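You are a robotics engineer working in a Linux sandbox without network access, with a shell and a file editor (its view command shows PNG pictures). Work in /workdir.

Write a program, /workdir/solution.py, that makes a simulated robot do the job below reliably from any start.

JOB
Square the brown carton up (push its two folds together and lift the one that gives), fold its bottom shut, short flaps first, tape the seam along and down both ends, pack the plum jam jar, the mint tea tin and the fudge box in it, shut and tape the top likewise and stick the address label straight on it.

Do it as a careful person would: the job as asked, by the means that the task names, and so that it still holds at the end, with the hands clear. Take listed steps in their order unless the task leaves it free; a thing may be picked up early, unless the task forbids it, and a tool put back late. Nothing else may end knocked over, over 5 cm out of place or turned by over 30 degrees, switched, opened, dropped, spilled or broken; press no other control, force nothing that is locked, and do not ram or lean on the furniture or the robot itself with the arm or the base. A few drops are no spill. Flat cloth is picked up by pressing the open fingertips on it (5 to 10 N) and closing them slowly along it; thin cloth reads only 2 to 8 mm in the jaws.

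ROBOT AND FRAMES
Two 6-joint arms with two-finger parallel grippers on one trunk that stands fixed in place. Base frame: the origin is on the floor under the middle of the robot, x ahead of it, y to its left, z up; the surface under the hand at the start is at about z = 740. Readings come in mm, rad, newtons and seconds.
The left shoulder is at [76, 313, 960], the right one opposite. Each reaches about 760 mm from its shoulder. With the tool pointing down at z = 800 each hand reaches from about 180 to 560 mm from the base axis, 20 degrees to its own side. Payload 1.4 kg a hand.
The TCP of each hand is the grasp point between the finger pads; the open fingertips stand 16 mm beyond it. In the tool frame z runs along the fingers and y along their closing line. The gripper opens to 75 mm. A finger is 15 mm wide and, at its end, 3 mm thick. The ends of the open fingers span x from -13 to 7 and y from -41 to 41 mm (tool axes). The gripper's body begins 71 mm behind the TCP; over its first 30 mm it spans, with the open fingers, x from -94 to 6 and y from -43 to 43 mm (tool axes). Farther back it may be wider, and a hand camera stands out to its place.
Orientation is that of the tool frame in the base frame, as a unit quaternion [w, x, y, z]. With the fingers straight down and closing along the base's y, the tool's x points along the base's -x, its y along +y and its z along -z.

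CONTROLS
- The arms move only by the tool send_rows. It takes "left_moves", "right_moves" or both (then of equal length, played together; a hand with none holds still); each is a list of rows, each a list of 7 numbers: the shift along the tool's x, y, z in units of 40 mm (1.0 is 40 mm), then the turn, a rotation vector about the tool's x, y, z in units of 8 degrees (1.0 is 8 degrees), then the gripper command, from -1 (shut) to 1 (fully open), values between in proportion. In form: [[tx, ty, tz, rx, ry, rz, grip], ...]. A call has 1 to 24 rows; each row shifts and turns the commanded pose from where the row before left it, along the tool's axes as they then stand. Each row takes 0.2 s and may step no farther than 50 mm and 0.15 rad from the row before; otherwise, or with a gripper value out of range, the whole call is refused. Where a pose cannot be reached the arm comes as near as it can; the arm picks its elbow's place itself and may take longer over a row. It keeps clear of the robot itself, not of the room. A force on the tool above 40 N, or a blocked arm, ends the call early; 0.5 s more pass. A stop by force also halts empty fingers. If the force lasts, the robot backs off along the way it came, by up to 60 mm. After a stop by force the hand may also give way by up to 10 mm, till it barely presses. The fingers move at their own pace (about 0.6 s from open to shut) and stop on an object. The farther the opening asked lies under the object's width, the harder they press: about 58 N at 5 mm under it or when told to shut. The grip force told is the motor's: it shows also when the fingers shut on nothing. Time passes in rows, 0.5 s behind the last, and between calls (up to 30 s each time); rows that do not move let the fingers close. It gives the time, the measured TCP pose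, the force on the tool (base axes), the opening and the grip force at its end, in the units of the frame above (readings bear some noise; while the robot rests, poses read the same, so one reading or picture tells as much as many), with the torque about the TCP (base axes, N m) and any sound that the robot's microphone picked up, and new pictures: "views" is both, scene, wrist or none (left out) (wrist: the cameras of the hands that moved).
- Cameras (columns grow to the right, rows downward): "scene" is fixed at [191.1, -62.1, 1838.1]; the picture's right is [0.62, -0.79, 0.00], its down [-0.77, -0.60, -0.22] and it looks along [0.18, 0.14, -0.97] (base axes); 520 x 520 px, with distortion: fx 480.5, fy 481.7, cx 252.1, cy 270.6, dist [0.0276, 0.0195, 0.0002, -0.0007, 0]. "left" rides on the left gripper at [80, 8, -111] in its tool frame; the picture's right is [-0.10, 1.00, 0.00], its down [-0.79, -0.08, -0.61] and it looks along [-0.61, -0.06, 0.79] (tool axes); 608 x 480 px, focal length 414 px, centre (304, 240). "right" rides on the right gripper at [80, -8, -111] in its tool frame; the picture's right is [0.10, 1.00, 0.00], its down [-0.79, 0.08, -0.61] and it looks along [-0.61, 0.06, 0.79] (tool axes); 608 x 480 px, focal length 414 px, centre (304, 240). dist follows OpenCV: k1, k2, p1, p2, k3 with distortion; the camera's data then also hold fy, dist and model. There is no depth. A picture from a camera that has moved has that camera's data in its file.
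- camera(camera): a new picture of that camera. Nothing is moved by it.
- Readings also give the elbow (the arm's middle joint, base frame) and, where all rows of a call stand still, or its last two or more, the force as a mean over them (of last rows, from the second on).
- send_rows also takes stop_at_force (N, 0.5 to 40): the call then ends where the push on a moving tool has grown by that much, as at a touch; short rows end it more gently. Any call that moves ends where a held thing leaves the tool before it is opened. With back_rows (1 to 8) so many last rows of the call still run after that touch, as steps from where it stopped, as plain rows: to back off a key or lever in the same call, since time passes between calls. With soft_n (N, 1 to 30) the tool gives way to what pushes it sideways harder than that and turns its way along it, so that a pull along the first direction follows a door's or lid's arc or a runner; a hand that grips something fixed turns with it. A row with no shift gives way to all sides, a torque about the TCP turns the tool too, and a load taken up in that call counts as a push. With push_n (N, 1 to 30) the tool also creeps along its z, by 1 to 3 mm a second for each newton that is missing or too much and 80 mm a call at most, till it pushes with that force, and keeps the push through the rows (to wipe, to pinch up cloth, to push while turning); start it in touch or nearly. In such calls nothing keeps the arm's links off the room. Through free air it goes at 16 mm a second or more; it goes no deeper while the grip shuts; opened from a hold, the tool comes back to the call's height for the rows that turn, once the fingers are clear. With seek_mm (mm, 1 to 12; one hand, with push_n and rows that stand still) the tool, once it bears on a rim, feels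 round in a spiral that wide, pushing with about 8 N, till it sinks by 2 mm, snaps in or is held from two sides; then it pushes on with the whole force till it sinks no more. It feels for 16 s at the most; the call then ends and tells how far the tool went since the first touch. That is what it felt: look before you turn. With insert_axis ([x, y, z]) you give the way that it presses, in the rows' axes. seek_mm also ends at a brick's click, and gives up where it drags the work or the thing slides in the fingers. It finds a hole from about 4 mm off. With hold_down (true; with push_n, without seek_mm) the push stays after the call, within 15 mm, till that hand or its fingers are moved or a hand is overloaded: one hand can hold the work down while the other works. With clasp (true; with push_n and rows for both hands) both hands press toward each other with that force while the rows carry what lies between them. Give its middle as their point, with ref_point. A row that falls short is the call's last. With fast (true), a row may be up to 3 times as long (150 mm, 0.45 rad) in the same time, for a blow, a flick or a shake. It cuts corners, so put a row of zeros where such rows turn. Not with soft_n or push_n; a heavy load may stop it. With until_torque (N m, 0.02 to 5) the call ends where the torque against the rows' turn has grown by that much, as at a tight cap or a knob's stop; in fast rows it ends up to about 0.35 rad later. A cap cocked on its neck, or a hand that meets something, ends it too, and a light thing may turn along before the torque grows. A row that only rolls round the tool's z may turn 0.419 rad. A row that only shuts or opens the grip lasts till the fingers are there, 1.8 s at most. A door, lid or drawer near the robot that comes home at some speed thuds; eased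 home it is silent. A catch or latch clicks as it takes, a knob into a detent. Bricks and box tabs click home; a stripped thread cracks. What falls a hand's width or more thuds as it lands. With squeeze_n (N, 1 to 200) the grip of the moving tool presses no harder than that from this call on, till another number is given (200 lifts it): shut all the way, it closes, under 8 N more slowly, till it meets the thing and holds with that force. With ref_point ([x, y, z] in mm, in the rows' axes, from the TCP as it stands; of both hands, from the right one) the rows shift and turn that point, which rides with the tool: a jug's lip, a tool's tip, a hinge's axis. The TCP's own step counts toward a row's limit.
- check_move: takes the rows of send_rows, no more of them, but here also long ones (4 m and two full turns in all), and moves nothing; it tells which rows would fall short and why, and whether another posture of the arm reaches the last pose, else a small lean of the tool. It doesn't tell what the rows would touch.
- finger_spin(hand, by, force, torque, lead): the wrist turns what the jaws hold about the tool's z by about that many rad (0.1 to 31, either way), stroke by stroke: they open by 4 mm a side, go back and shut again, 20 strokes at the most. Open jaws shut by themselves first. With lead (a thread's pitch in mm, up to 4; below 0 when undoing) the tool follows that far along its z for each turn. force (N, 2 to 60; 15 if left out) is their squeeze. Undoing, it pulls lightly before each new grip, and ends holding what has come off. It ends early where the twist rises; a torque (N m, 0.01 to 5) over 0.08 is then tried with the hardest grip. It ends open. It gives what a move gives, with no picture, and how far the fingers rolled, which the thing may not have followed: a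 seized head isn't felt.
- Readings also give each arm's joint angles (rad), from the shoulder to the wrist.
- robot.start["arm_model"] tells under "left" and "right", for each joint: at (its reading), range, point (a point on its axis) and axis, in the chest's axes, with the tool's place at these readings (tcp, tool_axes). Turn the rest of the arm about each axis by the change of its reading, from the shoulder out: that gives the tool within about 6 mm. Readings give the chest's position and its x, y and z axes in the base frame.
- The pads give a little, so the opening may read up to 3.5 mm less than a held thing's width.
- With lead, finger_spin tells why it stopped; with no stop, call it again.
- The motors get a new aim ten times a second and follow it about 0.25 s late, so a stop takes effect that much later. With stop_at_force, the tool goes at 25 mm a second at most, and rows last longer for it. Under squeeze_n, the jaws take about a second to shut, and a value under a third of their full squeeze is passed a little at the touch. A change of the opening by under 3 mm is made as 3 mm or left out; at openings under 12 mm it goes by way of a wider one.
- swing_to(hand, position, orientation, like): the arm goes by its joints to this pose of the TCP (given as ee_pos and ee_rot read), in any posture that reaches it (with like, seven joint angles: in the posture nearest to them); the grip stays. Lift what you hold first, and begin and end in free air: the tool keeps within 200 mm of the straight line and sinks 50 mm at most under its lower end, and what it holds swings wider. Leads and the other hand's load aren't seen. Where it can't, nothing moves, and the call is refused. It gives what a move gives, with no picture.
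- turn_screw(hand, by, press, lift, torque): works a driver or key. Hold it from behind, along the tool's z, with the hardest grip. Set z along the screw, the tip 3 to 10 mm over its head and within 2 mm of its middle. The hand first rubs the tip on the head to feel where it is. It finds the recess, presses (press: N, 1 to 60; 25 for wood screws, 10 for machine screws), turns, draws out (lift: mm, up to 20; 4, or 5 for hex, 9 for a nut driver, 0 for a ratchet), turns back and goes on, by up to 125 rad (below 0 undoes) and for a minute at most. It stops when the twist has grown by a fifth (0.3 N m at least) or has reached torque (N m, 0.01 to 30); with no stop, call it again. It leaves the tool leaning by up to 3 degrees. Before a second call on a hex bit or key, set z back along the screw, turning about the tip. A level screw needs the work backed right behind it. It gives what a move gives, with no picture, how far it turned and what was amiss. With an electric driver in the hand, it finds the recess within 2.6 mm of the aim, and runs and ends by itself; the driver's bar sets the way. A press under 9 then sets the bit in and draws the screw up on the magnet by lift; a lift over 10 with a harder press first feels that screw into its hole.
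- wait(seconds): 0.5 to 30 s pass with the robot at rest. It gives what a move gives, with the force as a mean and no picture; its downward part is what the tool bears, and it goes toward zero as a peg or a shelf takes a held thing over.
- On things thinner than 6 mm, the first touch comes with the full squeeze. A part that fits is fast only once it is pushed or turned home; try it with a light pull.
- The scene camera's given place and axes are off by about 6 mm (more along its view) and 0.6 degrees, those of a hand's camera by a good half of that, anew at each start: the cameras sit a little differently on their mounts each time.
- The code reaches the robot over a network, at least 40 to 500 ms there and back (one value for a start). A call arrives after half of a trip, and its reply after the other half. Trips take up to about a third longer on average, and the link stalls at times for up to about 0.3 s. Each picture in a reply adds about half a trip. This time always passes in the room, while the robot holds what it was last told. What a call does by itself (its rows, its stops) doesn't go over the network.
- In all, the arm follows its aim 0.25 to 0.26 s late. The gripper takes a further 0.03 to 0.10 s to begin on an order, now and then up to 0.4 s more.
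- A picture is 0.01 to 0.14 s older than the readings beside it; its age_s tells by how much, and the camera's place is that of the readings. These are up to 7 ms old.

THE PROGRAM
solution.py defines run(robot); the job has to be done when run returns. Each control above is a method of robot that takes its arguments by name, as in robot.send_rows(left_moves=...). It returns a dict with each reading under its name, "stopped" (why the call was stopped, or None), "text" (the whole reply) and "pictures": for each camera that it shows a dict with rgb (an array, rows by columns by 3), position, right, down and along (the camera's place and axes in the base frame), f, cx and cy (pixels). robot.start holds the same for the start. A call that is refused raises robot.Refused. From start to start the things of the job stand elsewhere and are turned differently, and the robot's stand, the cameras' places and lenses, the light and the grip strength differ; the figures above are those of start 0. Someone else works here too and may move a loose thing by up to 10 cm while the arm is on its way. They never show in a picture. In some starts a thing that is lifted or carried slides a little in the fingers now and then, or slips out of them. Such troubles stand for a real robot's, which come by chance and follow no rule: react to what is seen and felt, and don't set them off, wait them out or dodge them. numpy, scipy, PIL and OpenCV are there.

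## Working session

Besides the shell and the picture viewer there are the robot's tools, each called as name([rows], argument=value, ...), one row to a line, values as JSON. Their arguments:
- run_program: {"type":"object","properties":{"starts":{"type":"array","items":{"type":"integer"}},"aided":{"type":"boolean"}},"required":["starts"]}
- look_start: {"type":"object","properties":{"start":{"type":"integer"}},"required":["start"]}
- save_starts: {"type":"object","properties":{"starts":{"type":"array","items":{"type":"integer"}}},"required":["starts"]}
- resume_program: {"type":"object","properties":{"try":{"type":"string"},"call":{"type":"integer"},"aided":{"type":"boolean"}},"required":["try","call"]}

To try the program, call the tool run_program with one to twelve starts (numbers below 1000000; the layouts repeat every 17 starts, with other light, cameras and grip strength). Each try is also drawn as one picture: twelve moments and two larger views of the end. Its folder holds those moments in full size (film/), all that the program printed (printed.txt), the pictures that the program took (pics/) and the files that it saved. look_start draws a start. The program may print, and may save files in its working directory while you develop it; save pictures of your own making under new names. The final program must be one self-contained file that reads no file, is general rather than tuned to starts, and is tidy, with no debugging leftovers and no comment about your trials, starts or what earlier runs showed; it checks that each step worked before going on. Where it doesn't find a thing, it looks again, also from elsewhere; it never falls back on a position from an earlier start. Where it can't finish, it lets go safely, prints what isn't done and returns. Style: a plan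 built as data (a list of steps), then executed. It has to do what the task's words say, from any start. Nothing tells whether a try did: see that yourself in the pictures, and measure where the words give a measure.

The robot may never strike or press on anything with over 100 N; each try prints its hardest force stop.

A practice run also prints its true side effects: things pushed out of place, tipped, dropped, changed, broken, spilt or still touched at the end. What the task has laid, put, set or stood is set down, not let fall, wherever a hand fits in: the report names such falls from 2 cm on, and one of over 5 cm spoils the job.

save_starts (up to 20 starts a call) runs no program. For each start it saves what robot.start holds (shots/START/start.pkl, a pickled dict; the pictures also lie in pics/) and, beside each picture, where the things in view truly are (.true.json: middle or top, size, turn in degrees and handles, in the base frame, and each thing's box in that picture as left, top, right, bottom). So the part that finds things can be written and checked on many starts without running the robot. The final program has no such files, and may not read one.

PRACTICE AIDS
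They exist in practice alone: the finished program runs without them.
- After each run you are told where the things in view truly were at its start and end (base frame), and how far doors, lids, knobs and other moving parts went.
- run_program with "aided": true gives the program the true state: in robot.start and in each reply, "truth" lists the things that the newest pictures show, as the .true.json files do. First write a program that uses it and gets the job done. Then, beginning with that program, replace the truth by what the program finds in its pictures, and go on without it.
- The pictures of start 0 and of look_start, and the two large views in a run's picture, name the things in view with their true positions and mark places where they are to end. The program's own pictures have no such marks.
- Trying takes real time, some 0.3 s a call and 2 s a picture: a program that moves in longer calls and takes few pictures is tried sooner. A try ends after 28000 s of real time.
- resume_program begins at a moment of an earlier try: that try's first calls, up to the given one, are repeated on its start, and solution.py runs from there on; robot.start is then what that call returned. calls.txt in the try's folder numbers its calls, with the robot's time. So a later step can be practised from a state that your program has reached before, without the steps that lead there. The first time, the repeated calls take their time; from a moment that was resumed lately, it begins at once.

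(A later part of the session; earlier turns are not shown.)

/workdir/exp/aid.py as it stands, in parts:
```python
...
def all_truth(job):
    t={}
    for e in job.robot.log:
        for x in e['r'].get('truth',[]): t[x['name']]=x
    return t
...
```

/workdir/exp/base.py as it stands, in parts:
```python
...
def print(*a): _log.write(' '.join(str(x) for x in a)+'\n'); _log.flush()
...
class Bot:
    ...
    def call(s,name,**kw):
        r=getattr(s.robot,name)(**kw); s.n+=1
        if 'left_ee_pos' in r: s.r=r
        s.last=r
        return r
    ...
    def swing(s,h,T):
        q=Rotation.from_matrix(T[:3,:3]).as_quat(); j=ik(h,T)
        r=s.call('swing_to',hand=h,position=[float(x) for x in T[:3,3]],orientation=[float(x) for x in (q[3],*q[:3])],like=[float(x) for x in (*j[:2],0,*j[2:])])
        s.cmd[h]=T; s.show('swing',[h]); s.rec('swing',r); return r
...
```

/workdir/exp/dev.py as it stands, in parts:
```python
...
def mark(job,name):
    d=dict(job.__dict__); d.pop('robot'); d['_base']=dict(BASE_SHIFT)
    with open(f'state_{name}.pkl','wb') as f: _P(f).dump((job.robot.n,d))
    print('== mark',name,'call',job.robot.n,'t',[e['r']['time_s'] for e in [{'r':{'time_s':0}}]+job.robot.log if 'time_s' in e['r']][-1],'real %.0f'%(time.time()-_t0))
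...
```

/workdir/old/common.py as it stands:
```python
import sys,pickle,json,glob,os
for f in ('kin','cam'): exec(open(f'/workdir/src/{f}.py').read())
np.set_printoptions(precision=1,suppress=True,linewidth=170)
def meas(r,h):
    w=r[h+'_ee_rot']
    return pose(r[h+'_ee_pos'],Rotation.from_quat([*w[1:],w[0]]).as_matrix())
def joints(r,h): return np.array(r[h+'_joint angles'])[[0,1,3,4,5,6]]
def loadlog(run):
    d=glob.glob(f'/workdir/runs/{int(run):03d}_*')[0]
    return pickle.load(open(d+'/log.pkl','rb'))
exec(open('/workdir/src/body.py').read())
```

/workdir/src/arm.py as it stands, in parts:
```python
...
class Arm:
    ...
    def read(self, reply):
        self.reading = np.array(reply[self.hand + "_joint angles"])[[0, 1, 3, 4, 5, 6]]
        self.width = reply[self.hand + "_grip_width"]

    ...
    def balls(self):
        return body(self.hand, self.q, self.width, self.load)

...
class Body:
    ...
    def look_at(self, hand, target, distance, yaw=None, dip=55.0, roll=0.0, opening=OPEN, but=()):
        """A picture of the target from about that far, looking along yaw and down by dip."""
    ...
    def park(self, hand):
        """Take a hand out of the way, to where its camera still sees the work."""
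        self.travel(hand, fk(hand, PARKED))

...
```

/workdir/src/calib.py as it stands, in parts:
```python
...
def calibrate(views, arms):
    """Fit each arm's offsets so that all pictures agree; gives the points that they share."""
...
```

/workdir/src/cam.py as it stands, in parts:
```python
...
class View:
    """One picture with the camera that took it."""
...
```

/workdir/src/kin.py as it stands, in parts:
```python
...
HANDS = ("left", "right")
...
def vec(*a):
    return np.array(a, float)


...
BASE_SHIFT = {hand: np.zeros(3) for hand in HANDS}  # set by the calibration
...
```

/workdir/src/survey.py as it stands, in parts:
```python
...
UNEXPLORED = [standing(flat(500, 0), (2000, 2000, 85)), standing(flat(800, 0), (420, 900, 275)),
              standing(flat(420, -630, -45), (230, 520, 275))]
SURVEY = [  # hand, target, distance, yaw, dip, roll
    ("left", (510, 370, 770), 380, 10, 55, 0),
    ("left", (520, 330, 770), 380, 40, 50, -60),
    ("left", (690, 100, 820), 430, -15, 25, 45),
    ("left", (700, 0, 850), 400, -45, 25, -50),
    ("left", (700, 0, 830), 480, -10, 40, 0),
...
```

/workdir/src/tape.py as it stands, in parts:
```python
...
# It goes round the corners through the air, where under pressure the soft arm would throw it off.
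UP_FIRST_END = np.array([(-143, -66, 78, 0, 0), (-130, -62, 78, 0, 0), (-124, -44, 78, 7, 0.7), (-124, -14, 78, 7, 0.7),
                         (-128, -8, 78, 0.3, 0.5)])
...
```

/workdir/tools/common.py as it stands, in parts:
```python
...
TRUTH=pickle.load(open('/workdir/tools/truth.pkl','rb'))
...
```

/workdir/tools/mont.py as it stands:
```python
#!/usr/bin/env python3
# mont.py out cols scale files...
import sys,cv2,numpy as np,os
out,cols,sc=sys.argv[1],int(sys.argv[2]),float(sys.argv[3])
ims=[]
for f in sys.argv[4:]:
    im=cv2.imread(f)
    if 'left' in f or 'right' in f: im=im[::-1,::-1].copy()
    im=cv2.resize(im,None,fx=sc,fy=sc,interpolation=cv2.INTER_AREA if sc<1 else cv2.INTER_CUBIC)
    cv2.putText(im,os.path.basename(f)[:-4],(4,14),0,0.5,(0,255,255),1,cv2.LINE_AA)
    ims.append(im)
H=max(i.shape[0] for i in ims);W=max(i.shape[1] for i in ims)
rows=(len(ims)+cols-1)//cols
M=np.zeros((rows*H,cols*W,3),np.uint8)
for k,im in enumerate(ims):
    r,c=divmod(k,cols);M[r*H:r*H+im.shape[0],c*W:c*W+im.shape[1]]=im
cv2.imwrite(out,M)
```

```bash
cd /workdir; python3 - <<'E'
s=open('src/tape.py').read()
s=s.replace("(-143, -66, 78, 0, 0), (-130, -62, 78, 0, 0), (-124, -44, 78, 7, 0.7), (-124, -14, 78, 7, 0.7)","(-143, -41, 78, 0, 0), (-128, -41, 78, 0, 0), (-124, -40, 78, 7, 0), (-124, -14, 78, 7, 0.7)")
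open('src/tape.py','w').write(s)
E
tools/mont.py pics/m.png 6 0.6 $(for i in $(seq 0 16); do ls shots/$i/pics/*scene.png; done); ls shots shots/0 shots/0/pics; python3 - <<'E'
exec(open('/workdir/tools/common.py').read())
for s in range(17):
    t=TRUTH[s]; print(s,*[ '%s(%d,%d,%d)'%(n.split()[-1][:4],*t[n]['centre'][:2],t[n]['yaw']) for n in ('brown carton','gift tray','label feeder','blue tape gun','carton leaflet') if n in t])
print(TRUTH[0].keys()); print([TRUTH[s].get('carton leaflet') for s in range(17) if 'carton leaflet' in TRUTH[s]][0])
E
```

```text
shots:
0
1
10
11
12
13
14
15
16
2
3
4
5
6
7
8
9

shots/0:
pics
start.pkl

shots/0/pics:
000_left.json
000_left.png
000_left.true.json
000_right.json
000_right.png
000_right.true.json
000_scene.json
000_scene.png
000_scene.true.json
0 tray(509,253,177) feed(541,-350,-106) gun(422,-552,-15)
1 cart(375,33,-79) tray(562,368,-176) feed(495,-303,-81)
2 cart(463,69,-70)
3 cart(466,23,-114) tray(536,300,178) feed(560,-310,-95)
4 cart(400,92,-92) tray(450,400,-49) feed(490,-251,-78) gun(351,-447,-2)
5 cart(455,100,-90) tray(643,403,-42) feed(550,-255,-90)
6 cart(437,173,-96) tray(543,463,101) feed(561,-201,-97)
7 cart(521,78,-70) tray(506,348,57) feed(585,-260,-98)
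8 cart(382,91,-75) feed(563,-266,-85)
9 cart(355,100,-90) tray(499,426,102) feed(450,-255,-90)
10 cart(449,54,-93) feed(511,-314,-96)
11 cart(261,-185,-111) feed(103,-549,-142) leaf(398,-612,-143)
12 cart(477,86,-82)
13 tray(539,-120,-49) feed(77,-579,-135) leaf(424,-622,-130)
14 cart(319,164,-99) tray(486,418,87) feed(486,-255,-76)
15 cart(354,110,-110) tray(377,381,-59) feed(431,-265,-97)
16 tray(556,326,-118) feed(486,-366,-88) gun(449,-531,4)
dict_keys(['plum jam jar', 'brown carton inside', 'mint tea tin', 'fudge box', 'address label', 'blue tape gun', 'label feeder', 'brown carton right wall', 'brown carton right bottom flap', 'brown carton right top flap', 'brown carton back wall', 'brown carton back bottom flap', 'brown carton back top flap', 'gift tray'])
{'name': 'carton leaflet', 'centre': [398.0, -612.0, 873.0], 'size': [420.0, 193.0, 265.0], 'yaw': -143.0, 'tilt': 0, 'foot_top_z': [740.0, 1005.0]}
```

View /workdir/pics/m.png

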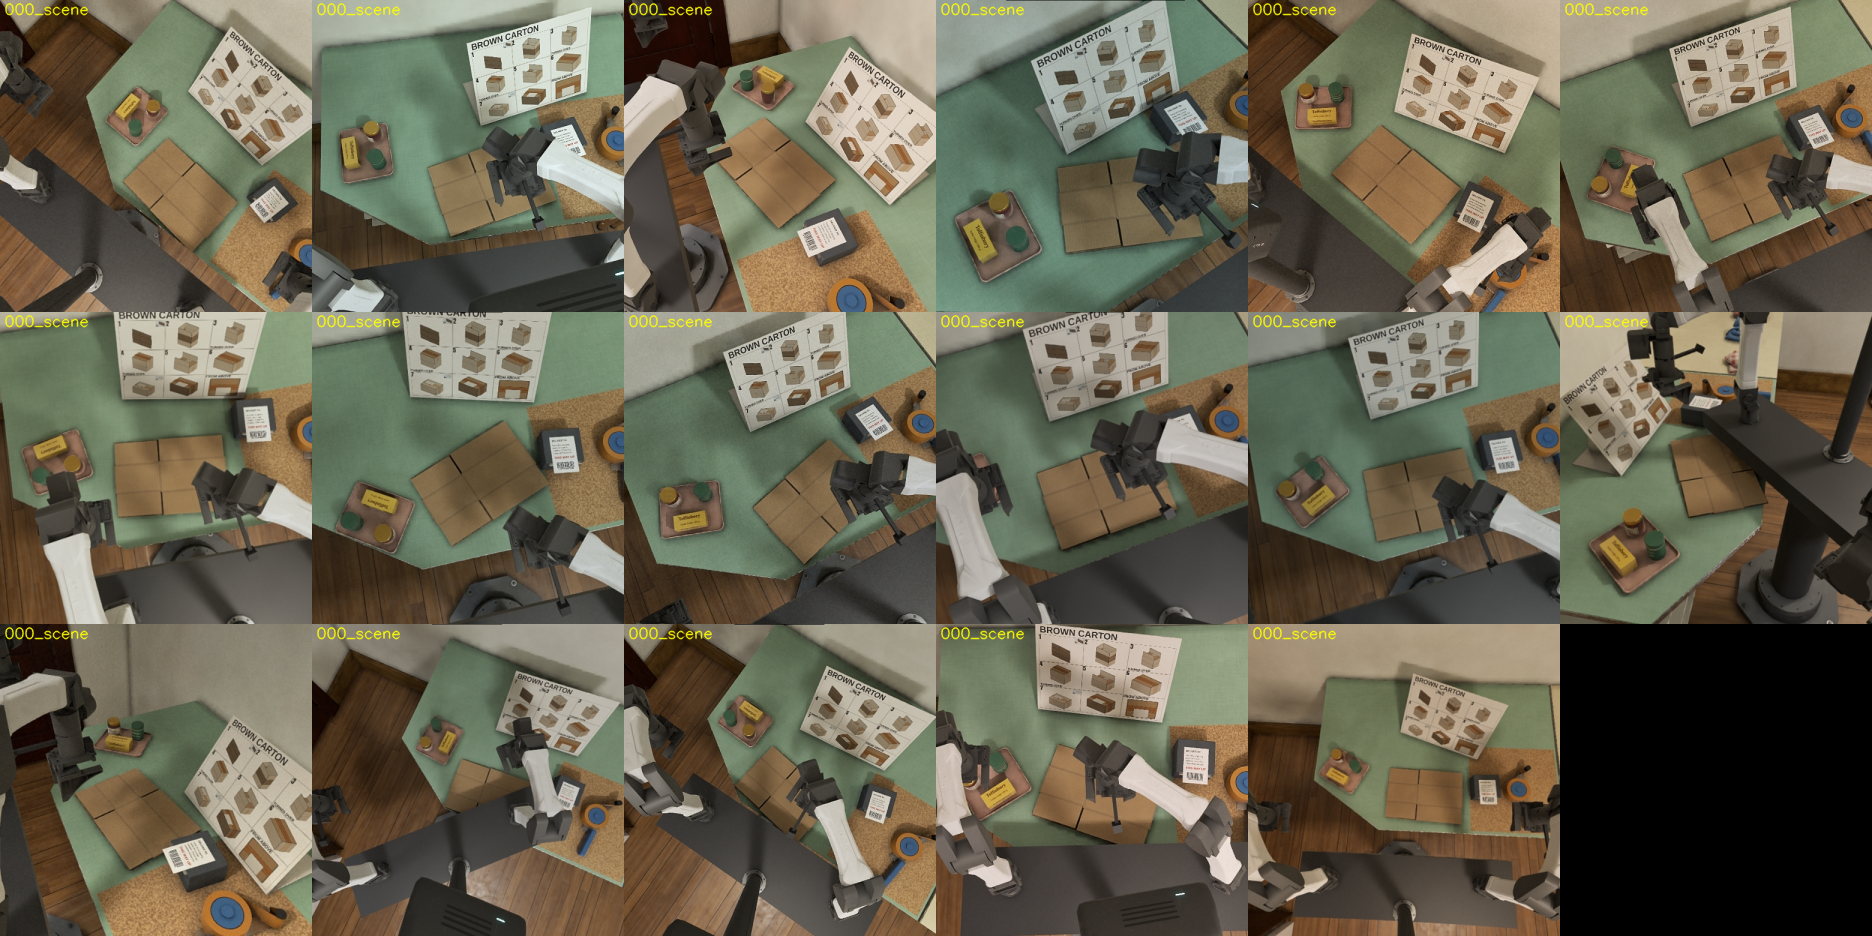

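```bash
cd /workdir; df -h /workdir | tail -1; cat > exp/v1.py <<'E'
def main(job):
    job.things["unexplored"] = UNEXPLORED
    for hand in HANDS: job.swing(hand, job.arms[hand].q)
    for hand in HANDS: job.park(hand)
    job.scene=View(job.call('camera',camera='scene')['pictures']['scene']); job.parked=[job.arms[h].balls() for h in HANDS]
    job.views = [job.look_at(hand, vec(*target), *how) for hand, target, *how in SURVEY]
    job.t0={x['name']:x for x in job.robot.start['truth']}; job.t0.update(all_truth(job))
    mark(job,'pics')
    job.points = calibrate(job.views, job.arms)
    for h in HANDS: print(h,np.degrees(job.arms[h].offset),BASE_SHIFT[h])
    mark(job,'survey')
E
tools/b exp/v1.py no
```

```text
/dev/vda        252G  4.4G   77G   6% /
```

run_program(starts=[0,1,2,3,6,9,12,15], aided=true)

```text
start 0: the program ran to its end; ended at 74 s after 45 calls; force stops 0; side effects: none; picture: runs/085_start0/film.png
truly, at the start (base frame, mm): plum jam jar middle [562.0, 210.0, 778.0], turned 177.0 degrees; brown carton inside top [332.0, 12.0, 818.0], turned -97.0 degrees; mint tea tin middle [457.0, 216.0, 779.0], turned 177.0 degrees; fudge box middle [512.0, 298.0, 764.0], turned 179.0 degrees; address label middle [516.0, -343.0, 815.0], turned -106.0 degrees; blue tape gun middle [422.0, -552.0, 769.0], turned -15.0 degrees; label feeder middle [541.0, -350.0, 777.0], turned -106.0 degrees; brown carton right wall middle [352.0, -177.0, 744.0], turned to 2.0 degrees (shut 90.0, open 0.0); brown carton right bottom flap middle [268.0, -166.0, 744.0], turned to -0.0 degrees (shut 90.0, open 0.0); brown carton right top flap middle [437.0, -188.0, 744.0], turned to -0.0 degrees (shut 90.0, open 0.0); brown carton back wall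 middle [357.0, -142.0, 751.0], turned to 178.0 degrees (shut 90.0, open 0.0); brown carton back bottom flap middle [269.0, -131.0, 751.0], turned to 0.0 degrees (shut 90.0, open 0.0); brown carton back top flap middle [445.0, -153.0, 751.0], turned to 0.0 degrees (shut 90.0, open 0.0); gift tray middle [509.0, 253.0, 746.0], turned 177.0 degrees
truly, at the end (base frame, mm): plum jam jar middle [562.0, 210.0, 778.0], turned 177.0 degrees; brown carton inside top [332.0, 12.0, 818.0], turned -97.0 degrees; mint tea tin middle [457.0, 216.0, 779.0], turned 177.0 degrees; fudge box middle [512.0, 298.0, 764.0], turned 179.0 degrees; address label middle [516.0, -343.0, 815.0], turned -106.0 degrees; gift tray middle [509.0, 253.0, 746.0], turned 177.0 degrees; blue tape gun middle [422.0, -552.0, 769.0], turned -15.0 degrees; label feeder middle [541.0, -350.0, 777.0], turned -106.0 degrees; brown carton right wall middle [352.0, -177.0, 744.0], turned to 2.0 degrees (shut 90.0, open 0.0); brown carton right top flap middle [437.0, -188.0, 744.0], turned to -0.0 degrees (shut 90.0, open 0.0); brown carton back wall middle [357.0, -142.0, 751.0], turned to 178.0 degrees (shut 90.0, open 0.0); brown carton back bottom flap middle [269.0, -131.0, 751.0], turned to 0.0 degrees (shut 90.0, open 0.0); brown carton back top flap middle [445.0, -153.0, 751.0], turned to 0.0 degrees (shut 90.0, open 0.0); brown carton left wall middle [381.0, 41.0, 748.0], turned to 2.0 degrees (shut 90.0, open 0.0); brown carton left top flap middle [465.0, 31.0, 748.0], turned to 0.0 degrees (shut 90.0, open 0.0); brown carton left bottom flap middle [296.0, 52.0, 748.0], turned to 0.0 degrees (shut 90.0, open 0.0)
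truly, parts that move: brown carton right wall turns from 90 (shut) to 0 (open) degrees: 2 at the start, 2 to 2 on the way, 2 at the end; brown carton right bottom flap turns from 90 (shut) to 0 (open) degrees: -0 at the start, -0 to -0 on the way, -0 at the end; brown carton right top flap turns from 90 (shut) to 0 (open) degrees: -0 at the start, -0 to -0 on the way, -0 at the end; brown carton back wall turns from 90 (shut) to 0 (open) degrees: 178 at the start, 178 to 178 on the way, 178 at the end; brown carton back bottom flap turns from 90 (shut) to 0 (open) degrees: 0 at the start, 0 to 0 on the way, 0 at the end; brown carton back top flap turns from 90 (shut) to 0 (open) degrees: 0 at the start, 0 to 0 on the way, 0 at the end; brown carton left bottom flap turns from 90 (shut) to 0 (open) degrees: 0 at the start, 0 to 0 on the way, 0 at the end; brown carton left wall turns from 90 (shut) to 0 (open) degrees: 2 at the start, 2 to 2 on the way, 2 at the end

start 1: the program ran to its end; ended at 76 s after 45 calls; force stops 0; side effects: none; picture: runs/085_start1/film.png
truly, at the start (base frame, mm): brown carton middle [375.0, 33.0, 742.0], turned -79.0 degrees; plum jam jar middle [619.0, 331.0, 778.0], turned -176.0 degrees; brown carton inside top [331.0, 24.0, 818.0], turned -79.0 degrees; mint tea tin middle [515.0, 325.0, 779.0], turned -176.0 degrees; fudge box middle [559.0, 413.0, 764.0], turned -174.0 degrees; address label middle [470.0, -307.0, 815.0], turned -81.0 degrees; brown carton back bottom flap middle [317.0, -131.0, 751.0], turned to 0.0 degrees (shut 90.0, open 0.0); brown carton front bottom flap middle [287.0, 16.0, 742.0], turned to 0.0 degrees (shut 90.0, open 0.0); brown carton left bottom flap middle [284.0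, 51.0, 748.0], turned to 0.0 degrees (shut 90.0, open 0.0); brown carton back wall middle [404.0, -114.0, 751.0], turned to 178.0 degrees (shut 90.0, open 0.0); brown carton left wall middle [368.0, 67.0, 748.0], turned to 2.0 degrees (shut 90.0, open 0.0); brown carton back top flap middle [491.0, -97.0, 751.0], turned to 0.0 degrees (shut 90.0, open 0.0); brown carton front top flap middle [462.0, 50.0, 742.0], turned to 0.0 degrees (shut 90.0, open 0.0); brown carton left top flap middle [451.0, 84.0, 748.0], turned to 0.0 degrees (shut 90.0, open 0.0); label feeder middle [495.0, -303.0, 777.0], turned -81.0 degrees; gift tray middle [562.0, 368.0, 746.0], turned -176.0 degrees
truly, at the end (base frame, mm): plum jam jar middle [619.0, 331.0, 778.0], turned -176.0 degrees; brown carton inside top [331.0, 24.0, 818.0], turned -79.0 degrees; mint tea tin middle [515.0, 325.0, 779.0], turned -176.0 degrees; fudge box middle [559.0, 413.0, 764.0], turned -174.0 degrees; address label middle [470.0, -307.0, 815.0], turned -81.0 degrees; blue tape gun middle [428.0, -498.0, 769.0], turned 15.0 degrees; gift tray middle [562.0, 368.0, 746.0], turned -176.0 degrees; label feeder middle [495.0, -303.0, 777.0], turned -81.0 degrees; brown carton right bottom flap middle [327.0, -165.0, 744.0], turned to -0.0 degrees (shut 90.0, open 0.0); brown carton back bottom flap middle [317.0, -131.0, 751.0], turned to 0.0 degrees (shut 90.0, open 0.0); brown carton right wall middle [411.0, -149.0, 744.0], turned to 2.0 degrees (shut 90.0, open 0.0); brown carton back wall middle [404.0, -114.0, 751.0], turned to 178.0 degrees (shut 90.0, open 0.0); brown carton left top flap middle [451.0, 84.0, 748.0], turned to 0.0 degrees (shut 90.0, open 0.0); brown carton right top flap middle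 [494.0, -132.0, 744.0], turned to -0.0 degrees (shut 90.0, open 0.0); brown carton left wall middle [368.0, 67.0, 748.0], turned to 2.0 degrees (shut 90.0, open 0.0); brown carton front top flap middle [462.0, 50.0, 742.0], turned to 0.0 degrees (shut 90.0, open 0.0)
truly, parts that move: brown carton back bottom flap turns from 90 (shut) to 0 (open) degrees: 0 at the start, 0 to 0 on the way, 0 at the end; brown carton front bottom flap turns from 90 (shut) to 0 (open) degrees: 0 at the start, 0 to 0 on the way, 0 at the end; brown carton left bottom flap turns from 90 (shut) to 0 (open) degrees: 0 at the start, 0 to 0 on the way, 0 at the end; brown carton back wall turns from 90 (shut) to 0 (open) degrees: 178 at the start, 178 to 178 on the way, 178 at the end; brown carton left wall turns from 90 (shut) to 0 (open) degrees: 2 at the start, 2 to 2 on the way, 2 at the end; brown carton back top flap turns from 90 (shut) to 0 (open) degrees: 0 at the start, 0 to 0 on the way, 0 at the end; brown carton front top flap turns from 90 (shut) to 0 (open) degrees: 0 at the start, 0 to 0 on the way, 0 at the end; brown carton left top flap turns from 90 (shut) to 0 (open) degrees: 0 at the start, 0 to 0 on the way, 0 at the end

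start 2: the program ran to its end; ended at 74 s after 45 calls; force stops 0; side effects: none; picture: runs/085_start2/film.png
truly, at the start (base frame, mm): brown carton middle [463.0, 69.0, 742.0], turned -70.0 degrees; plum jam jar middle [590.0, 291.0, 778.0], turned 120.0 degrees; brown carton inside top [421.0, 54.0, 818.0], turned -70.0 degrees; mint tea tin middle [537.0, 382.0, 779.0], turned 120.0 degrees; fudge box middle [635.0, 381.0, 764.0], turned 122.0 degrees; address label middle [523.0, -301.0, 815.0], turned -90.0 degrees; brown carton front bottom flap middle [379.0, 39.0, 742.0], turned to 0.0 degrees (shut 90.0, open 0.0); brown carton back bottom flap middle [430.0, -103.0, 751.0], turned to 0.0 degrees (shut 90.0, open 0.0); brown carton left bottom flap middle [371.0, 73.0, 748.0], turned to 0.0 degrees (shut 90.0, open 0.0); brown carton right bottom flap middle [446.0, -134.0, 744.0], turned to -0.0 degrees (shut 90.0, open 0.0); brown carton back wall middle [514.0, -73.0, 751.0], turned to 178.0 degrees (shut 90.0, open 0.0); brown carton left wall middle [451.0, 102.0, 748.0], turned to 2.0 degrees (shut 90.0, open 0.0); brown carton right wall middle [526.0, -106.0, 744.0], turned to 2.0 degrees (shut 90.0, open 0.0); brown carton left top flap middle [531.0, 130.0, 748.0], turned to 0.0 degrees (shut 90.0, open 0.0); brown carton front top flap middle [547.0, 99.0, 742.0], turned to 0.0 degrees (shut 90.0, open 0.0); brown carton back top flap middle [597.0, -42.0, 751.0], turned to 0.0 degrees (shut 90.0, open 0.0)
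truly, at the end (base frame, mm): plum jam jar middle [590.0, 291.0, 778.0], turned 120.0 degrees; brown carton inside top [421.0, 54.0, 818.0], turned -70.0 degrees; mint tea tin middle [537.0, 382.0, 779.0], turned 120.0 degrees; fudge box middle [635.0, 381.0, 764.0], turned 122.0 degrees; address label middle [523.0, -301.0, 815.0], turned -90.0 degrees; gift tray middle [596.0, 359.0, 746.0], turned 120.0 degrees; blue tape gun middle [491.0, -485.0, 769.0], turned 6.0 degrees; label feeder middle [549.0, -301.0, 777.0], turned -90.0 degrees; brown carton left top flap middle [531.0, 130.0, 748.0], turned to 0.0 degrees (shut 90.0, open 0.0); brown carton left wall middle [451.0, 102.0, 748.0], turned to 2.0 degrees (shut 90.0, open 0.0); brown carton right bottom flap middle [446.0, -134.0, 744.0], turned to -0.0 degrees (shut 90.0, open 0.0); brown carton front top flap middle [547.0, 99.0, 742.0], turned to 0.0 degrees (shut 90.0, open 0.0); brown carton back bottom flap middle [430.0, -103.0, 751.0], turned to 0.0 degrees (shut 90.0, open 0.0); brown carton left bottom flap middle [371.0, 73.0, 748.0], turned to 0.0 degrees (shut 90.0, open 0.0); brown carton front bottom flap middle [379.0, 39.0, 742.0], turned to 0.0 degrees (shut 90.0, open 0.0); brown carton right wall middle [526.0, -106.0, 744.0], turned to 2.0 degrees (shut 90.0, open 0.0)
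truly, parts that move: brown carton front bottom flap turns from 90 (shut) to 0 (open) degrees: 0 at the start, 0 to 0 on the way, 0 at the end; brown carton back bottom flap turns from 90 (shut) to 0 (open) degrees: 0 at the start, 0 to 0 on the way, 0 at the end; brown carton left bottom flap turns from 90 (shut) to 0 (open) degrees: 0 at the start, 0 to 0 on the way, 0 at the end; brown carton right bottom flap turns from 90 (shut) to 0 (open) degrees: -0 at the start, -0 to -0 on the way, -0 at the end; brown carton back wall turns from 90 (shut) to 0 (open) degrees: 178 at the start, 178 to 178 on the way, 178 at the end; brown carton left wall turns from 90 (shut) to 0 (open) degrees: 2 at the start, 2 to 2 on the way, 2 at the end; brown carton right wall turns from 90 (shut) to 0 (open) degrees: 2 at the start, 2 to 2 on the way, 2 at the end; brown carton left top flap turns from 90 (shut) to 0 (open) degrees: 0 at the start, 0 to 0 on the way, 0 at the end

start 3: the program ran to its end; ended at 78 s after 45 calls; force stops 0; side effects: none; picture: runs/085_start3/film.png
truly, at the start (base frame, mm): brown carton middle [466.0, 23.0, 742.0], turned -114.0 degrees; plum jam jar middle [590.0, 258.0, 778.0], turned 178.0 degrees; brown carton inside top [426.0, 41.0, 818.0], turned -114.0 degrees; mint tea tin middle [485.0, 262.0, 779.0], turned 178.0 degrees; fudge box middle [538.0, 345.0, 764.0], turned -180.0 degrees; address label middle [534.0, -308.0, 815.0], turned -95.0 degrees; brown carton back bottom flap middle [324.0, -78.0, 751.0], turned to 0.0 degrees (shut 90.0, open 0.0); brown carton back wall middle [405.0, -114.0, 751.0], turned to 178.0 degrees (shut 90.0, open 0.0); brown carton front bottom flap middle [385.0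, 59.0, 742.0], turned to 0.0 degrees (shut 90.0, open 0.0); brown carton left bottom flap middle [403.0, 90.0, 748.0], turned to 0.0 degrees (shut 90.0, open 0.0); brown carton back top flap middle [486.0, -150.0, 751.0], turned to 0.0 degrees (shut 90.0, open 0.0); brown carton left wall middle [481.0, 55.0, 748.0], turned to 2.0 degrees (shut 90.0, open 0.0); brown carton front top flap middle [547.0, -14.0, 742.0], turned to 0.0 degrees (shut 90.0, open 0.0); brown carton left top flap middle [558.0, 20.0, 748.0], turned to 0.0 degrees (shut 90.0, open 0.0); gift tray middle [536.0, 300.0, 746.0], turned 178.0 degrees; label feeder middle [560.0, -310.0, 777.0], turned -95.0 degrees
truly, at the end (base frame, mm): plum jam jar middle [590.0, 258.0, 778.0], turned 178.0 degrees; brown carton inside top [426.0, 41.0, 818.0], turned -114.0 degrees; mint tea tin middle [485.0, 262.0, 779.0], turned 178.0 degrees; fudge box middle [538.0, 345.0, 764.0], turned -180.0 degrees; address label middle [534.0, -308.0, 815.0], turned -95.0 degrees; gift tray middle [536.0, 300.0, 746.0], turned 178.0 degrees; blue tape gun middle [445.0, -507.0, 769.0], turned -13.0 degrees; label feeder middle [560.0, -310.0, 777.0], turned -95.0 degrees; brown carton right wall middle [391.0, -146.0, 744.0], turned to 2.0 degrees (shut 90.0, open 0.0); brown carton right top flap middle [468.0, -181.0, 744.0], turned to -0.0 degrees (shut 90.0, open 0.0); brown carton back wall middle [405.0, -114.0, 751.0], turned to 178.0 degrees (shut 90.0, open 0.0); brown carton back top flap middle [486.0, -150.0, 751.0], turned to 0.0 degrees (shut 90.0, open 0.0); brown carton left bottom flap middle [403.0, 90.0, 748.0], turned to 0.0 degrees (shut 90.0, open 0.0); brown carton back bottom flap middle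 [324.0, -78.0, 751.0], turned to 0.0 degrees (shut 90.0, open 0.0); brown carton front bottom flap middle [385.0, 59.0, 742.0], turned to 0.0 degrees (shut 90.0, open 0.0); brown carton left wall middle [481.0, 55.0, 748.0], turned to 2.0 degrees (shut 90.0, open 0.0)
truly, parts that move: brown carton back bottom flap turns from 90 (shut) to 0 (open) degrees: 0 at the start, 0 to 0 on the way, 0 at the end; brown carton back wall turns from 90 (shut) to 0 (open) degrees: 178 at the start, 178 to 178 on the way, 178 at the end; brown carton front bottom flap turns from 90 (shut) to 0 (open) degrees: 0 at the start, 0 to 0 on the way, 0 at the end; brown carton left bottom flap turns from 90 (shut) to 0 (open) degrees: 0 at the start, 0 to 0 on the way, 0 at the end; brown carton back top flap turns from 90 (shut) to 0 (open) degrees: 0 at the start, 0 to 0 on the way, 0 at the end; brown carton left wall turns from 90 (shut) to 0 (open) degrees: 2 at the start, 2 to 2 on the way, 2 at the end; brown carton front top flap turns from 90 (shut) to 0 (open) degrees: 0 at the start, 0 to 0 on the way, 0 at the end; brown carton left top flap turns from 90 (shut) to 0 (open) degrees: 0 at the start, 0 to 0 on the way, 0 at the end

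start 6: the program ran to its end; ended at 80 s after 45 calls; force stops 0; side effects: none; picture: runs/085_start6/film.png
truly, at the start (base frame, mm): brown carton middle [437.0, 173.0, 742.0], turned -96.0 degrees; plum jam jar middle [514.0, 402.0, 778.0], turned 101.0 degrees; brown carton inside top [393.0, 178.0, 818.0], turned -96.0 degrees; mint tea tin middle [494.0, 505.0, 779.0], turned 101.0 degrees; fudge box middle [587.0, 472.0, 764.0], turned 103.0 degrees; address label middle [535.0, -198.0, 815.0], turned -97.0 degrees; brown carton back bottom flap middle [332.0, 34.0, 751.0], turned to 0.0 degrees (shut 90.0, open 0.0); brown carton back wall middle [421.0, 24.0, 751.0], turned to 178.0 degrees (shut 90.0, open 0.0); brown carton front bottom flap middle [349.0, 183.0, 742.0], turned to 0.0 degrees (shut 90.0, open 0.0); brown carton left bottom flap middle [357.0, 217.0, 748.0], turned to 0.0 degrees (shut 90.0, open 0.0); brown carton back top flap middle [509.0, 14.0, 751.0], turned to 0.0 degrees (shut 90.0, open 0.0); brown carton left wall middle [441.0, 208.0, 748.0], turned to 2.0 degrees (shut 90.0, open 0.0); brown carton front top flap middle [526.0, 163.0, 742.0], turned to 0.0 degrees (shut 90.0, open 0.0); brown carton left top flap middle [525.0, 199.0, 748.0], turned to 0.0 degrees (shut 90.0, open 0.0); label feeder middle [561.0, -201.0, 777.0], turned -97.0 degrees; gift tray middle [543.0, 463.0, 746.0], turned 101.0 degrees
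truly, at the end (base frame, mm): brown carton middle [437.0, 173.0, 742.0], turned -96.0 degrees; plum jam jar middle [514.0, 402.0, 778.0], turned 101.0 degrees; brown carton inside top [393.0, 178.0, 818.0], turned -96.0 degrees; mint tea tin middle [494.0, 505.0, 779.0], turned 101.0 degrees; fudge box middle [587.0, 472.0, 764.0], turned 103.0 degrees; address label middle [535.0, -198.0, 815.0], turned -97.0 degrees; gift tray middle [543.0, 463.0, 746.0], turned 101.0 degrees; blue tape gun middle [442.0, -382.0, 769.0], turned -11.0 degrees; brown carton left wall middle [441.0, 208.0, 748.0], turned to 2.0 degrees (shut 90.0, open 0.0); brown carton left bottom flap middle [357.0, 217.0, 748.0], turned to 0.0 degrees (shut 90.0, open 0.0); brown carton left top flap middle [525.0, 199.0, 748.0], turned to 0.0 degrees (shut 90.0, open 0.0); brown carton front bottom flap middle [349.0, 183.0, 742.0], turned to 0.0 degrees (shut 90.0, open 0.0); brown carton front top flap middle [526.0, 163.0, 742.0], turned to 0.0 degrees (shut 90.0, open 0.0); label feeder middle [561.0, -201.0, 777.0], turned -97.0 degrees; checked napkin middle [430.0, -719.0, 757.0], its own corners [[377.0, -716.0, 765.0], [439.0, -807.0, 743.0], [406.0, -761.0, 772.0], [370.0, -608.0, 743.0]], 19% lying open; brown carton back wall middle [421.0, 24.0, 751.0], turned to 178.0 degrees (shut 90.0, open 0.0)
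truly, parts that move: brown carton back bottom flap turns from 90 (shut) to 0 (open) degrees: 0 at the start, 0 to 0 on the way, 0 at the end; brown carton back wall turns from 90 (shut) to 0 (open) degrees: 178 at the start, 178 to 178 on the way, 178 at the end; brown carton front bottom flap turns from 90 (shut) to 0 (open) degrees: 0 at the start, 0 to 0 on the way, 0 at the end; brown carton left bottom flap turns from 90 (shut) to 0 (open) degrees: 0 at the start, 0 to 0 on the way, 0 at the end; brown carton back top flap turns from 90 (shut) to 0 (open) degrees: 0 at the start, 0 to 0 on the way, 0 at the end; brown carton left wall turns from 90 (shut) to 0 (open) degrees: 2 at the start, 2 to 2 on the way, 2 at the end; brown carton front top flap turns from 90 (shut) to 0 (open) degrees: 0 at the start, 0 to 0 on the way, 0 at the end; brown carton left top flap turns from 90 (shut) to 0 (open) degrees: 0 at the start, 0 to 0 on the way, 0 at the end

start 9: the program ran to its end; ended at 84 s after 45 calls; force stops 0; side effects: none; picture: runs/085_start9/film.png
truly, at the start (base frame, mm): brown carton middle [355.0, 100.0, 742.0], turned -90.0 degrees; plum jam jar middle [471.0, 364.0, 778.0], turned 102.0 degrees; brown carton inside top [310.0, 100.0, 818.0], turned -90.0 degrees; mint tea tin middle [450.0, 467.0, 779.0], turned 102.0 degrees; fudge box middle [543.0, 435.0, 764.0], turned 104.0 degrees; address label middle [424.0, -255.0, 815.0], turned -90.0 degrees; brown carton back bottom flap middle [266.0, -50.0, 751.0], turned to 0.0 degrees (shut 90.0, open 0.0); brown carton back wall middle [355.0, -50.0, 751.0], turned to 178.0 degrees (shut 90.0, open 0.0); brown carton front bottom flap middle [266.0, 100.0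, 742.0], turned to 0.0 degrees (shut 90.0, open 0.0); brown carton left bottom flap middle [270.0, 135.0, 748.0], turned to 0.0 degrees (shut 90.0, open 0.0); brown carton back top flap middle [444.0, -50.0, 751.0], turned to 0.0 degrees (shut 90.0, open 0.0); brown carton left wall middle [355.0, 135.0, 748.0], turned to 2.0 degrees (shut 90.0, open 0.0); brown carton front top flap middle [444.0, 100.0, 742.0], turned to 0.0 degrees (shut 90.0, open 0.0); brown carton left top flap middle [440.0, 135.0, 748.0], turned to 0.0 degrees (shut 90.0, open 0.0); gift tray middle [499.0, 426.0, 746.0], turned 102.0 degrees; label feeder middle [450.0, -255.0, 777.0], turned -90.0 degrees
truly, at the end (base frame, mm): plum jam jar middle [471.0, 364.0, 778.0], turned 102.0 degrees; brown carton inside top [310.0, 100.0, 818.0], turned -90.0 degrees; mint tea tin middle [450.0, 467.0, 779.0], turned 102.0 degrees; fudge box middle [543.0, 435.0, 764.0], turned 104.0 degrees; address label middle [424.0, -255.0, 815.0], turned -90.0 degrees; blue tape gun middle [390.0, -410.0, 769.0], turned 0.0 degrees; gift tray middle [499.0, 426.0, 746.0], turned 102.0 degrees; label feeder middle [450.0, -255.0, 777.0], turned -90.0 degrees; brown carton left top flap middle [440.0, 135.0, 748.0], turned to 0.0 degrees (shut 90.0, open 0.0); brown carton left wall middle [355.0, 135.0, 748.0], turned to 2.0 degrees (shut 90.0, open 0.0); brown carton front top flap middle [444.0, 100.0, 742.0], turned to 0.0 degrees (shut 90.0, open 0.0); brown carton left bottom flap middle [270.0, 135.0, 748.0], turned to 0.0 degrees (shut 90.0, open 0.0); brown carton right wall middle [355.0, -85.0, 744.0], turned to 2.0 degrees (shut 90.0, open 0.0); brown carton right top flap middle [440.0, -85.0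, 744.0], turned to -0.0 degrees (shut 90.0, open 0.0); brown carton front bottom flap middle [266.0, 100.0, 742.0], turned to 0.0 degrees (shut 90.0, open 0.0); brown carton back wall middle [355.0, -50.0, 751.0], turned to 178.0 degrees (shut 90.0, open 0.0)
truly, parts that move: brown carton back bottom flap turns from 90 (shut) to 0 (open) degrees: 0 at the start, 0 to 0 on the way, 0 at the end; brown carton back wall turns from 90 (shut) to 0 (open) degrees: 178 at the start, 178 to 178 on the way, 178 at the end; brown carton front bottom flap turns from 90 (shut) to 0 (open) degrees: 0 at the start, 0 to 0 on the way, 0 at the end; brown carton left bottom flap turns from 90 (shut) to 0 (open) degrees: 0 at the start, 0 to 0 on the way, 0 at the end; brown carton back top flap turns from 90 (shut) to 0 (open) degrees: 0 at the start, 0 to 0 on the way, 0 at the end; brown carton left wall turns from 90 (shut) to 0 (open) degrees: 2 at the start, 2 to 2 on the way, 2 at the end; brown carton front top flap turns from 90 (shut) to 0 (open) degrees: 0 at the start, 0 to 0 on the way, 0 at the end; brown carton left top flap turns from 90 (shut) to 0 (open) degrees: 0 at the start, 0 to 0 on the way, 0 at the end

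start 12: the program ran to its end; ended at 98 s after 45 calls; force stops 0; side effects: none; picture: runs/085_start12/film.png
truly, at the start (base frame, mm): brown carton middle [477.0, 86.0, 742.0], turned -82.0 degrees; plum jam jar middle [600.0, 461.0, 778.0], turned -44.0 degrees; brown carton inside top [433.0, 80.0, 818.0], turned -82.0 degrees; mint tea tin middle [676.0, 388.0, 779.0], turned -44.0 degrees; fudge box middle [581.0, 362.0, 764.0], turned -42.0 degrees; address label middle [524.0, -250.0, 815.0], turned -97.0 degrees; brown carton back bottom flap middle [409.0, -75.0, 751.0], turned to 0.0 degrees (shut 90.0, open 0.0); brown carton right bottom flap middle [418.0, -109.0, 744.0], turned to -0.0 degrees (shut 90.0, open 0.0); brown carton front bottom flap middle [389.0, 74.0, 742.0], turned to 0.0 degrees (shut 90.0, open 0.0); brown carton left bottom flap middle [388.0, 109.0, 748.0], turned to 0.0 degrees (shut 90.0, open 0.0); brown carton back wall middle [497.0, -63.0, 751.0], turned to 178.0 degrees (shut 90.0, open 0.0); brown carton right wall middle [502.0, -98.0, 744.0], turned to 2.0 degrees (shut 90.0, open 0.0); brown carton left wall middle [472.0, 121.0, 748.0], turned to 2.0 degrees (shut 90.0, open 0.0); brown carton back top flap middle [585.0, -51.0, 751.0], turned to 0.0 degrees (shut 90.0, open 0.0); brown carton front top flap middle [565.0, 98.0, 742.0], turned to 0.0 degrees (shut 90.0, open 0.0); brown carton left top flap middle [557.0, 132.0, 748.0], turned to 0.0 degrees (shut 90.0, open 0.0)
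truly, at the end (base frame, mm): brown carton middle [477.0, 86.0, 742.0], turned -82.0 degrees; plum jam jar middle [600.0, 461.0, 778.0], turned -44.0 degrees; brown carton inside top [433.0, 80.0, 818.0], turned -82.0 degrees; mint tea tin middle [676.0, 388.0, 779.0], turned -44.0 degrees; fudge box middle [581.0, 362.0, 764.0], turned -42.0 degrees; address label middle [524.0, -250.0, 815.0], turned -97.0 degrees; blue tape gun middle [494.0, -422.0, 769.0], turned 2.0 degrees; gift tray middle [612.0, 394.0, 746.0], turned -44.0 degrees; label feeder middle [550.0, -254.0, 777.0], turned -97.0 degrees; brown carton left wall middle [472.0, 121.0, 748.0], turned to 2.0 degrees (shut 90.0, open 0.0); brown carton left bottom flap middle [388.0, 109.0, 748.0], turned to 0.0 degrees (shut 90.0, open 0.0); brown carton left top flap middle [557.0, 132.0, 748.0], turned to 0.0 degrees (shut 90.0, open 0.0); brown carton right bottom flap middle [418.0, -109.0, 744.0], turned to -0.0 degrees (shut 90.0, open 0.0); brown carton front top flap middle [565.0, 98.0, 742.0], turned to 0.0 degrees (shut 90.0, open 0.0); brown carton back bottom flap middle [409.0, -75.0, 751.0], turned to 0.0 degrees (shut 90.0, open 0.0); brown carton right wall middle [502.0, -98.0, 744.0], turned to 2.0 degrees (shut 90.0, open 0.0)
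truly, parts that move: brown carton back bottom flap turns from 90 (shut) to 0 (open) degrees: 0 at the start, 0 to 0 on the way, 0 at the end; brown carton right bottom flap turns from 90 (shut) to 0 (open) degrees: -0 at the start, -0 to -0 on the way, -0 at the end; brown carton front bottom flap turns from 90 (shut) to 0 (open) degrees: 0 at the start, 0 to 0 on the way, 0 at the end; brown carton left bottom flap turns from 90 (shut) to 0 (open) degrees: 0 at the start, 0 to 0 on the way, 0 at the end; brown carton back wall turns from 90 (shut) to 0 (open) degrees: 178 at the start, 178 to 178 on the way, 178 at the end; brown carton right wall turns from 90 (shut) to 0 (open) degrees: 2 at the start, 2 to 2 on the way, 2 at the end; brown carton left wall turns from 90 (shut) to 0 (open) degrees: 2 at the start, 2 to 2 on the way, 2 at the end; brown carton back top flap turns from 90 (shut) to 0 (open) degrees: 0 at the start, 0 to 0 on the way, 0 at the end

start 15: the program ran to its end; ended at 76 s after 45 calls; force stops 0; side effects: none; picture: runs/085_start15/film.png
truly, at the start (base frame, mm): brown carton middle [354.0, 110.0, 742.0], turned -110.0 degrees; plum jam jar middle [383.0, 449.0, 778.0], turned -59.0 degrees; brown carton inside top [312.0, 126.0, 818.0], turned -110.0 degrees; mint tea tin middle [438.0, 359.0, 779.0], turned -59.0 degrees; fudge box middle [339.0, 357.0, 764.0], turned -57.0 degrees; address label middle [405.0, -262.0, 815.0], turned -97.0 degrees; brown carton back bottom flap middle [219.0, 0.0, 751.0], turned to 0.0 degrees (shut 90.0, open 0.0); brown carton back wall middle [303.0, -31.0, 751.0], turned to 178.0 degrees (shut 90.0, open 0.0); gift tray middle [377.0, 381.0, 746.0], turned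 -59.0 degrees; brown carton front bottom flap middle [270.0, 141.0, 742.0], turned to 0.0 degrees (shut 90.0, open 0.0); brown carton back top flap middle [386.0, -61.0, 751.0], turned to 0.0 degrees (shut 90.0, open 0.0); brown carton left bottom flap middle [286.0, 172.0, 748.0], turned to 0.0 degrees (shut 90.0, open 0.0); brown carton left wall middle [366.0, 143.0, 748.0], turned to 2.0 degrees (shut 90.0, open 0.0); brown carton front top flap middle [437.0, 80.0, 742.0], turned to 0.0 degrees (shut 90.0, open 0.0); brown carton left top flap middle [446.0, 114.0, 748.0], turned to 0.0 degrees (shut 90.0, open 0.0); label feeder middle [431.0, -265.0, 777.0], turned -97.0 degrees
truly, at the end (base frame, mm): plum jam jar middle [383.0, 449.0, 778.0], turned -59.0 degrees; brown carton inside top [312.0, 126.0, 818.0], turned -110.0 degrees; mint tea tin middle [438.0, 359.0, 779.0], turned -59.0 degrees; fudge box middle [339.0, 357.0, 764.0], turned -57.0 degrees; address label middle [405.0, -262.0, 815.0], turned -97.0 degrees; blue tape gun middle [313.0, -430.0, 769.0], turned -8.0 degrees; gift tray middle [377.0, 381.0, 746.0], turned -59.0 degrees; label feeder middle [431.0, -265.0, 777.0], turned -97.0 degrees; brown carton left wall middle [366.0, 143.0, 748.0], turned to 2.0 degrees (shut 90.0, open 0.0); brown carton left bottom flap middle [286.0, 172.0, 748.0], turned to 0.0 degrees (shut 90.0, open 0.0); brown carton left top flap middle [446.0, 114.0, 748.0], turned to 0.0 degrees (shut 90.0, open 0.0); brown carton front bottom flap middle [270.0, 141.0, 742.0], turned to 0.0 degrees (shut 90.0, open 0.0); brown carton front top flap middle [437.0, 80.0, 742.0], turned to 0.0 degrees (shut 90.0, open 0.0); brown carton back top flap middle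 [386.0, -61.0, 751.0], turned to 0.0 degrees (shut 90.0, open 0.0); brown carton back wall middle [303.0, -31.0, 751.0], turned to 178.0 degrees (shut 90.0, open 0.0)
truly, parts that move: brown carton back bottom flap turns from 90 (shut) to 0 (open) degrees: 0 at the start, 0 to 0 on the way, 0 at the end; brown carton back wall turns from 90 (shut) to 0 (open) degrees: 178 at the start, 178 to 178 on the way, 178 at the end; brown carton front bottom flap turns from 90 (shut) to 0 (open) degrees: 0 at the start, 0 to 0 on the way, 0 at the end; brown carton back top flap turns from 90 (shut) to 0 (open) degrees: 0 at the start, 0 to 0 on the way, 0 at the end; brown carton left bottom flap turns from 90 (shut) to 0 (open) degrees: 0 at the start, 0 to 0 on the way, 0 at the end; brown carton left wall turns from 90 (shut) to 0 (open) degrees: 2 at the start, 2 to 2 on the way, 2 at the end; brown carton front top flap turns from 90 (shut) to 0 (open) degrees: 0 at the start, 0 to 0 on the way, 0 at the end; brown carton left top flap turns from 90 (shut) to 0 (open) degrees: 0 at the start, 0 to 0 on the way, 0 at the end
```

```bash
cd /workdir; for d in $(ls -d runs/* | tail -8); do echo $d; tail -4 $d/out.txt; done; du -sh runs
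```

```text
runs/085_start0
== mark pics call 45 t 73.6 real 86
left [-0.2  0.2  0.   0.1 -1.5 -1.2] [0.9 3.9 1.4]
right [-0.   0.9  0.1 -4.8  0.4 -1. ] [-19.    0.8  13.7]
== mark survey call 45 t 73.6 real 93
runs/085_start1
== mark pics call 45 t 76.0 real 89
left [-0.6 -0.  -0.3  4.3 -3.   0.7] [16.2  6.7 -1.2]
right [-0.6 -0.2  0.4 -2.8 -0.1 -3.7] [-10.3   5.1   3.6]
== mark survey call 45 t 76.0 real 98
runs/085_start12
== mark pics call 45 t 97.0 real 106
left [ 0.4  0.9 -0.3 -0.7  3.  -6.2] [ -4.2 -10.1   7. ]
right [ 0.3 -1.5  0.6  4.7  1.7 -0.2] [21.6  2.3 -6.9]
== mark survey call 45 t 97.0 real 110
runs/085_start15
== mark pics call 45 t 76.2 real 90
left [-0.5  0.5 -0.3  3.  -1.8  0.6] [12.6  3.9  2.5]
right [ 0.1 -0.   0.1 -0.4  1.7 -0.1] [-3.   3.8  2.4]
== mark survey call 45 t 76.2 real 99
runs/085_start2
== mark pics call 45 t 73.6 real 85
left [ 0.5 -0.2  0.8 -0.6  1.5 -1. ] [ 0.7 -1.2  3.8]
right [ 0.2  0.7  0.2 -2.3  0.4  0.3] [-7.7 -1.4 10.2]
== mark survey call 45 t 73.6 real 93
runs/085_start3
== mark pics call 45 t 78.2 real 91
left [-0.   0.3 -0.5 -0.8 -0.8 -1.9] [-5.5  1.6  2.7]
right [ 0.1  0.7  0.4  0.5  1.1 -1.5] [4.5 3.1 8.2]
== mark survey call 45 t 78.2 real 99
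runs/085_start6
== mark pics call 45 t 79.9 real 94
left [ 0.   0.3  0.7  4.9 -0.3 -0.3] [24.1  1.9  2.7]
right [-0.   0.1  0.1 -0.6  0.1 -2.8] [-1.5  1.5  3.5]
== mark survey call 45 t 79.9 real 101
runs/085_start9
== mark pics call 45 t 83.1 real 94
left [-0.1  0.8 -0.3 -0.2 -0.8  2.3] [-1.9  4.3  6.1]
right [-0.1  0.5 -0.3  2.2 -0.2 -3.1] [7.9 1.7 2.5]
== mark survey call 45 t 83.1 real 102
2.6G	runs
```

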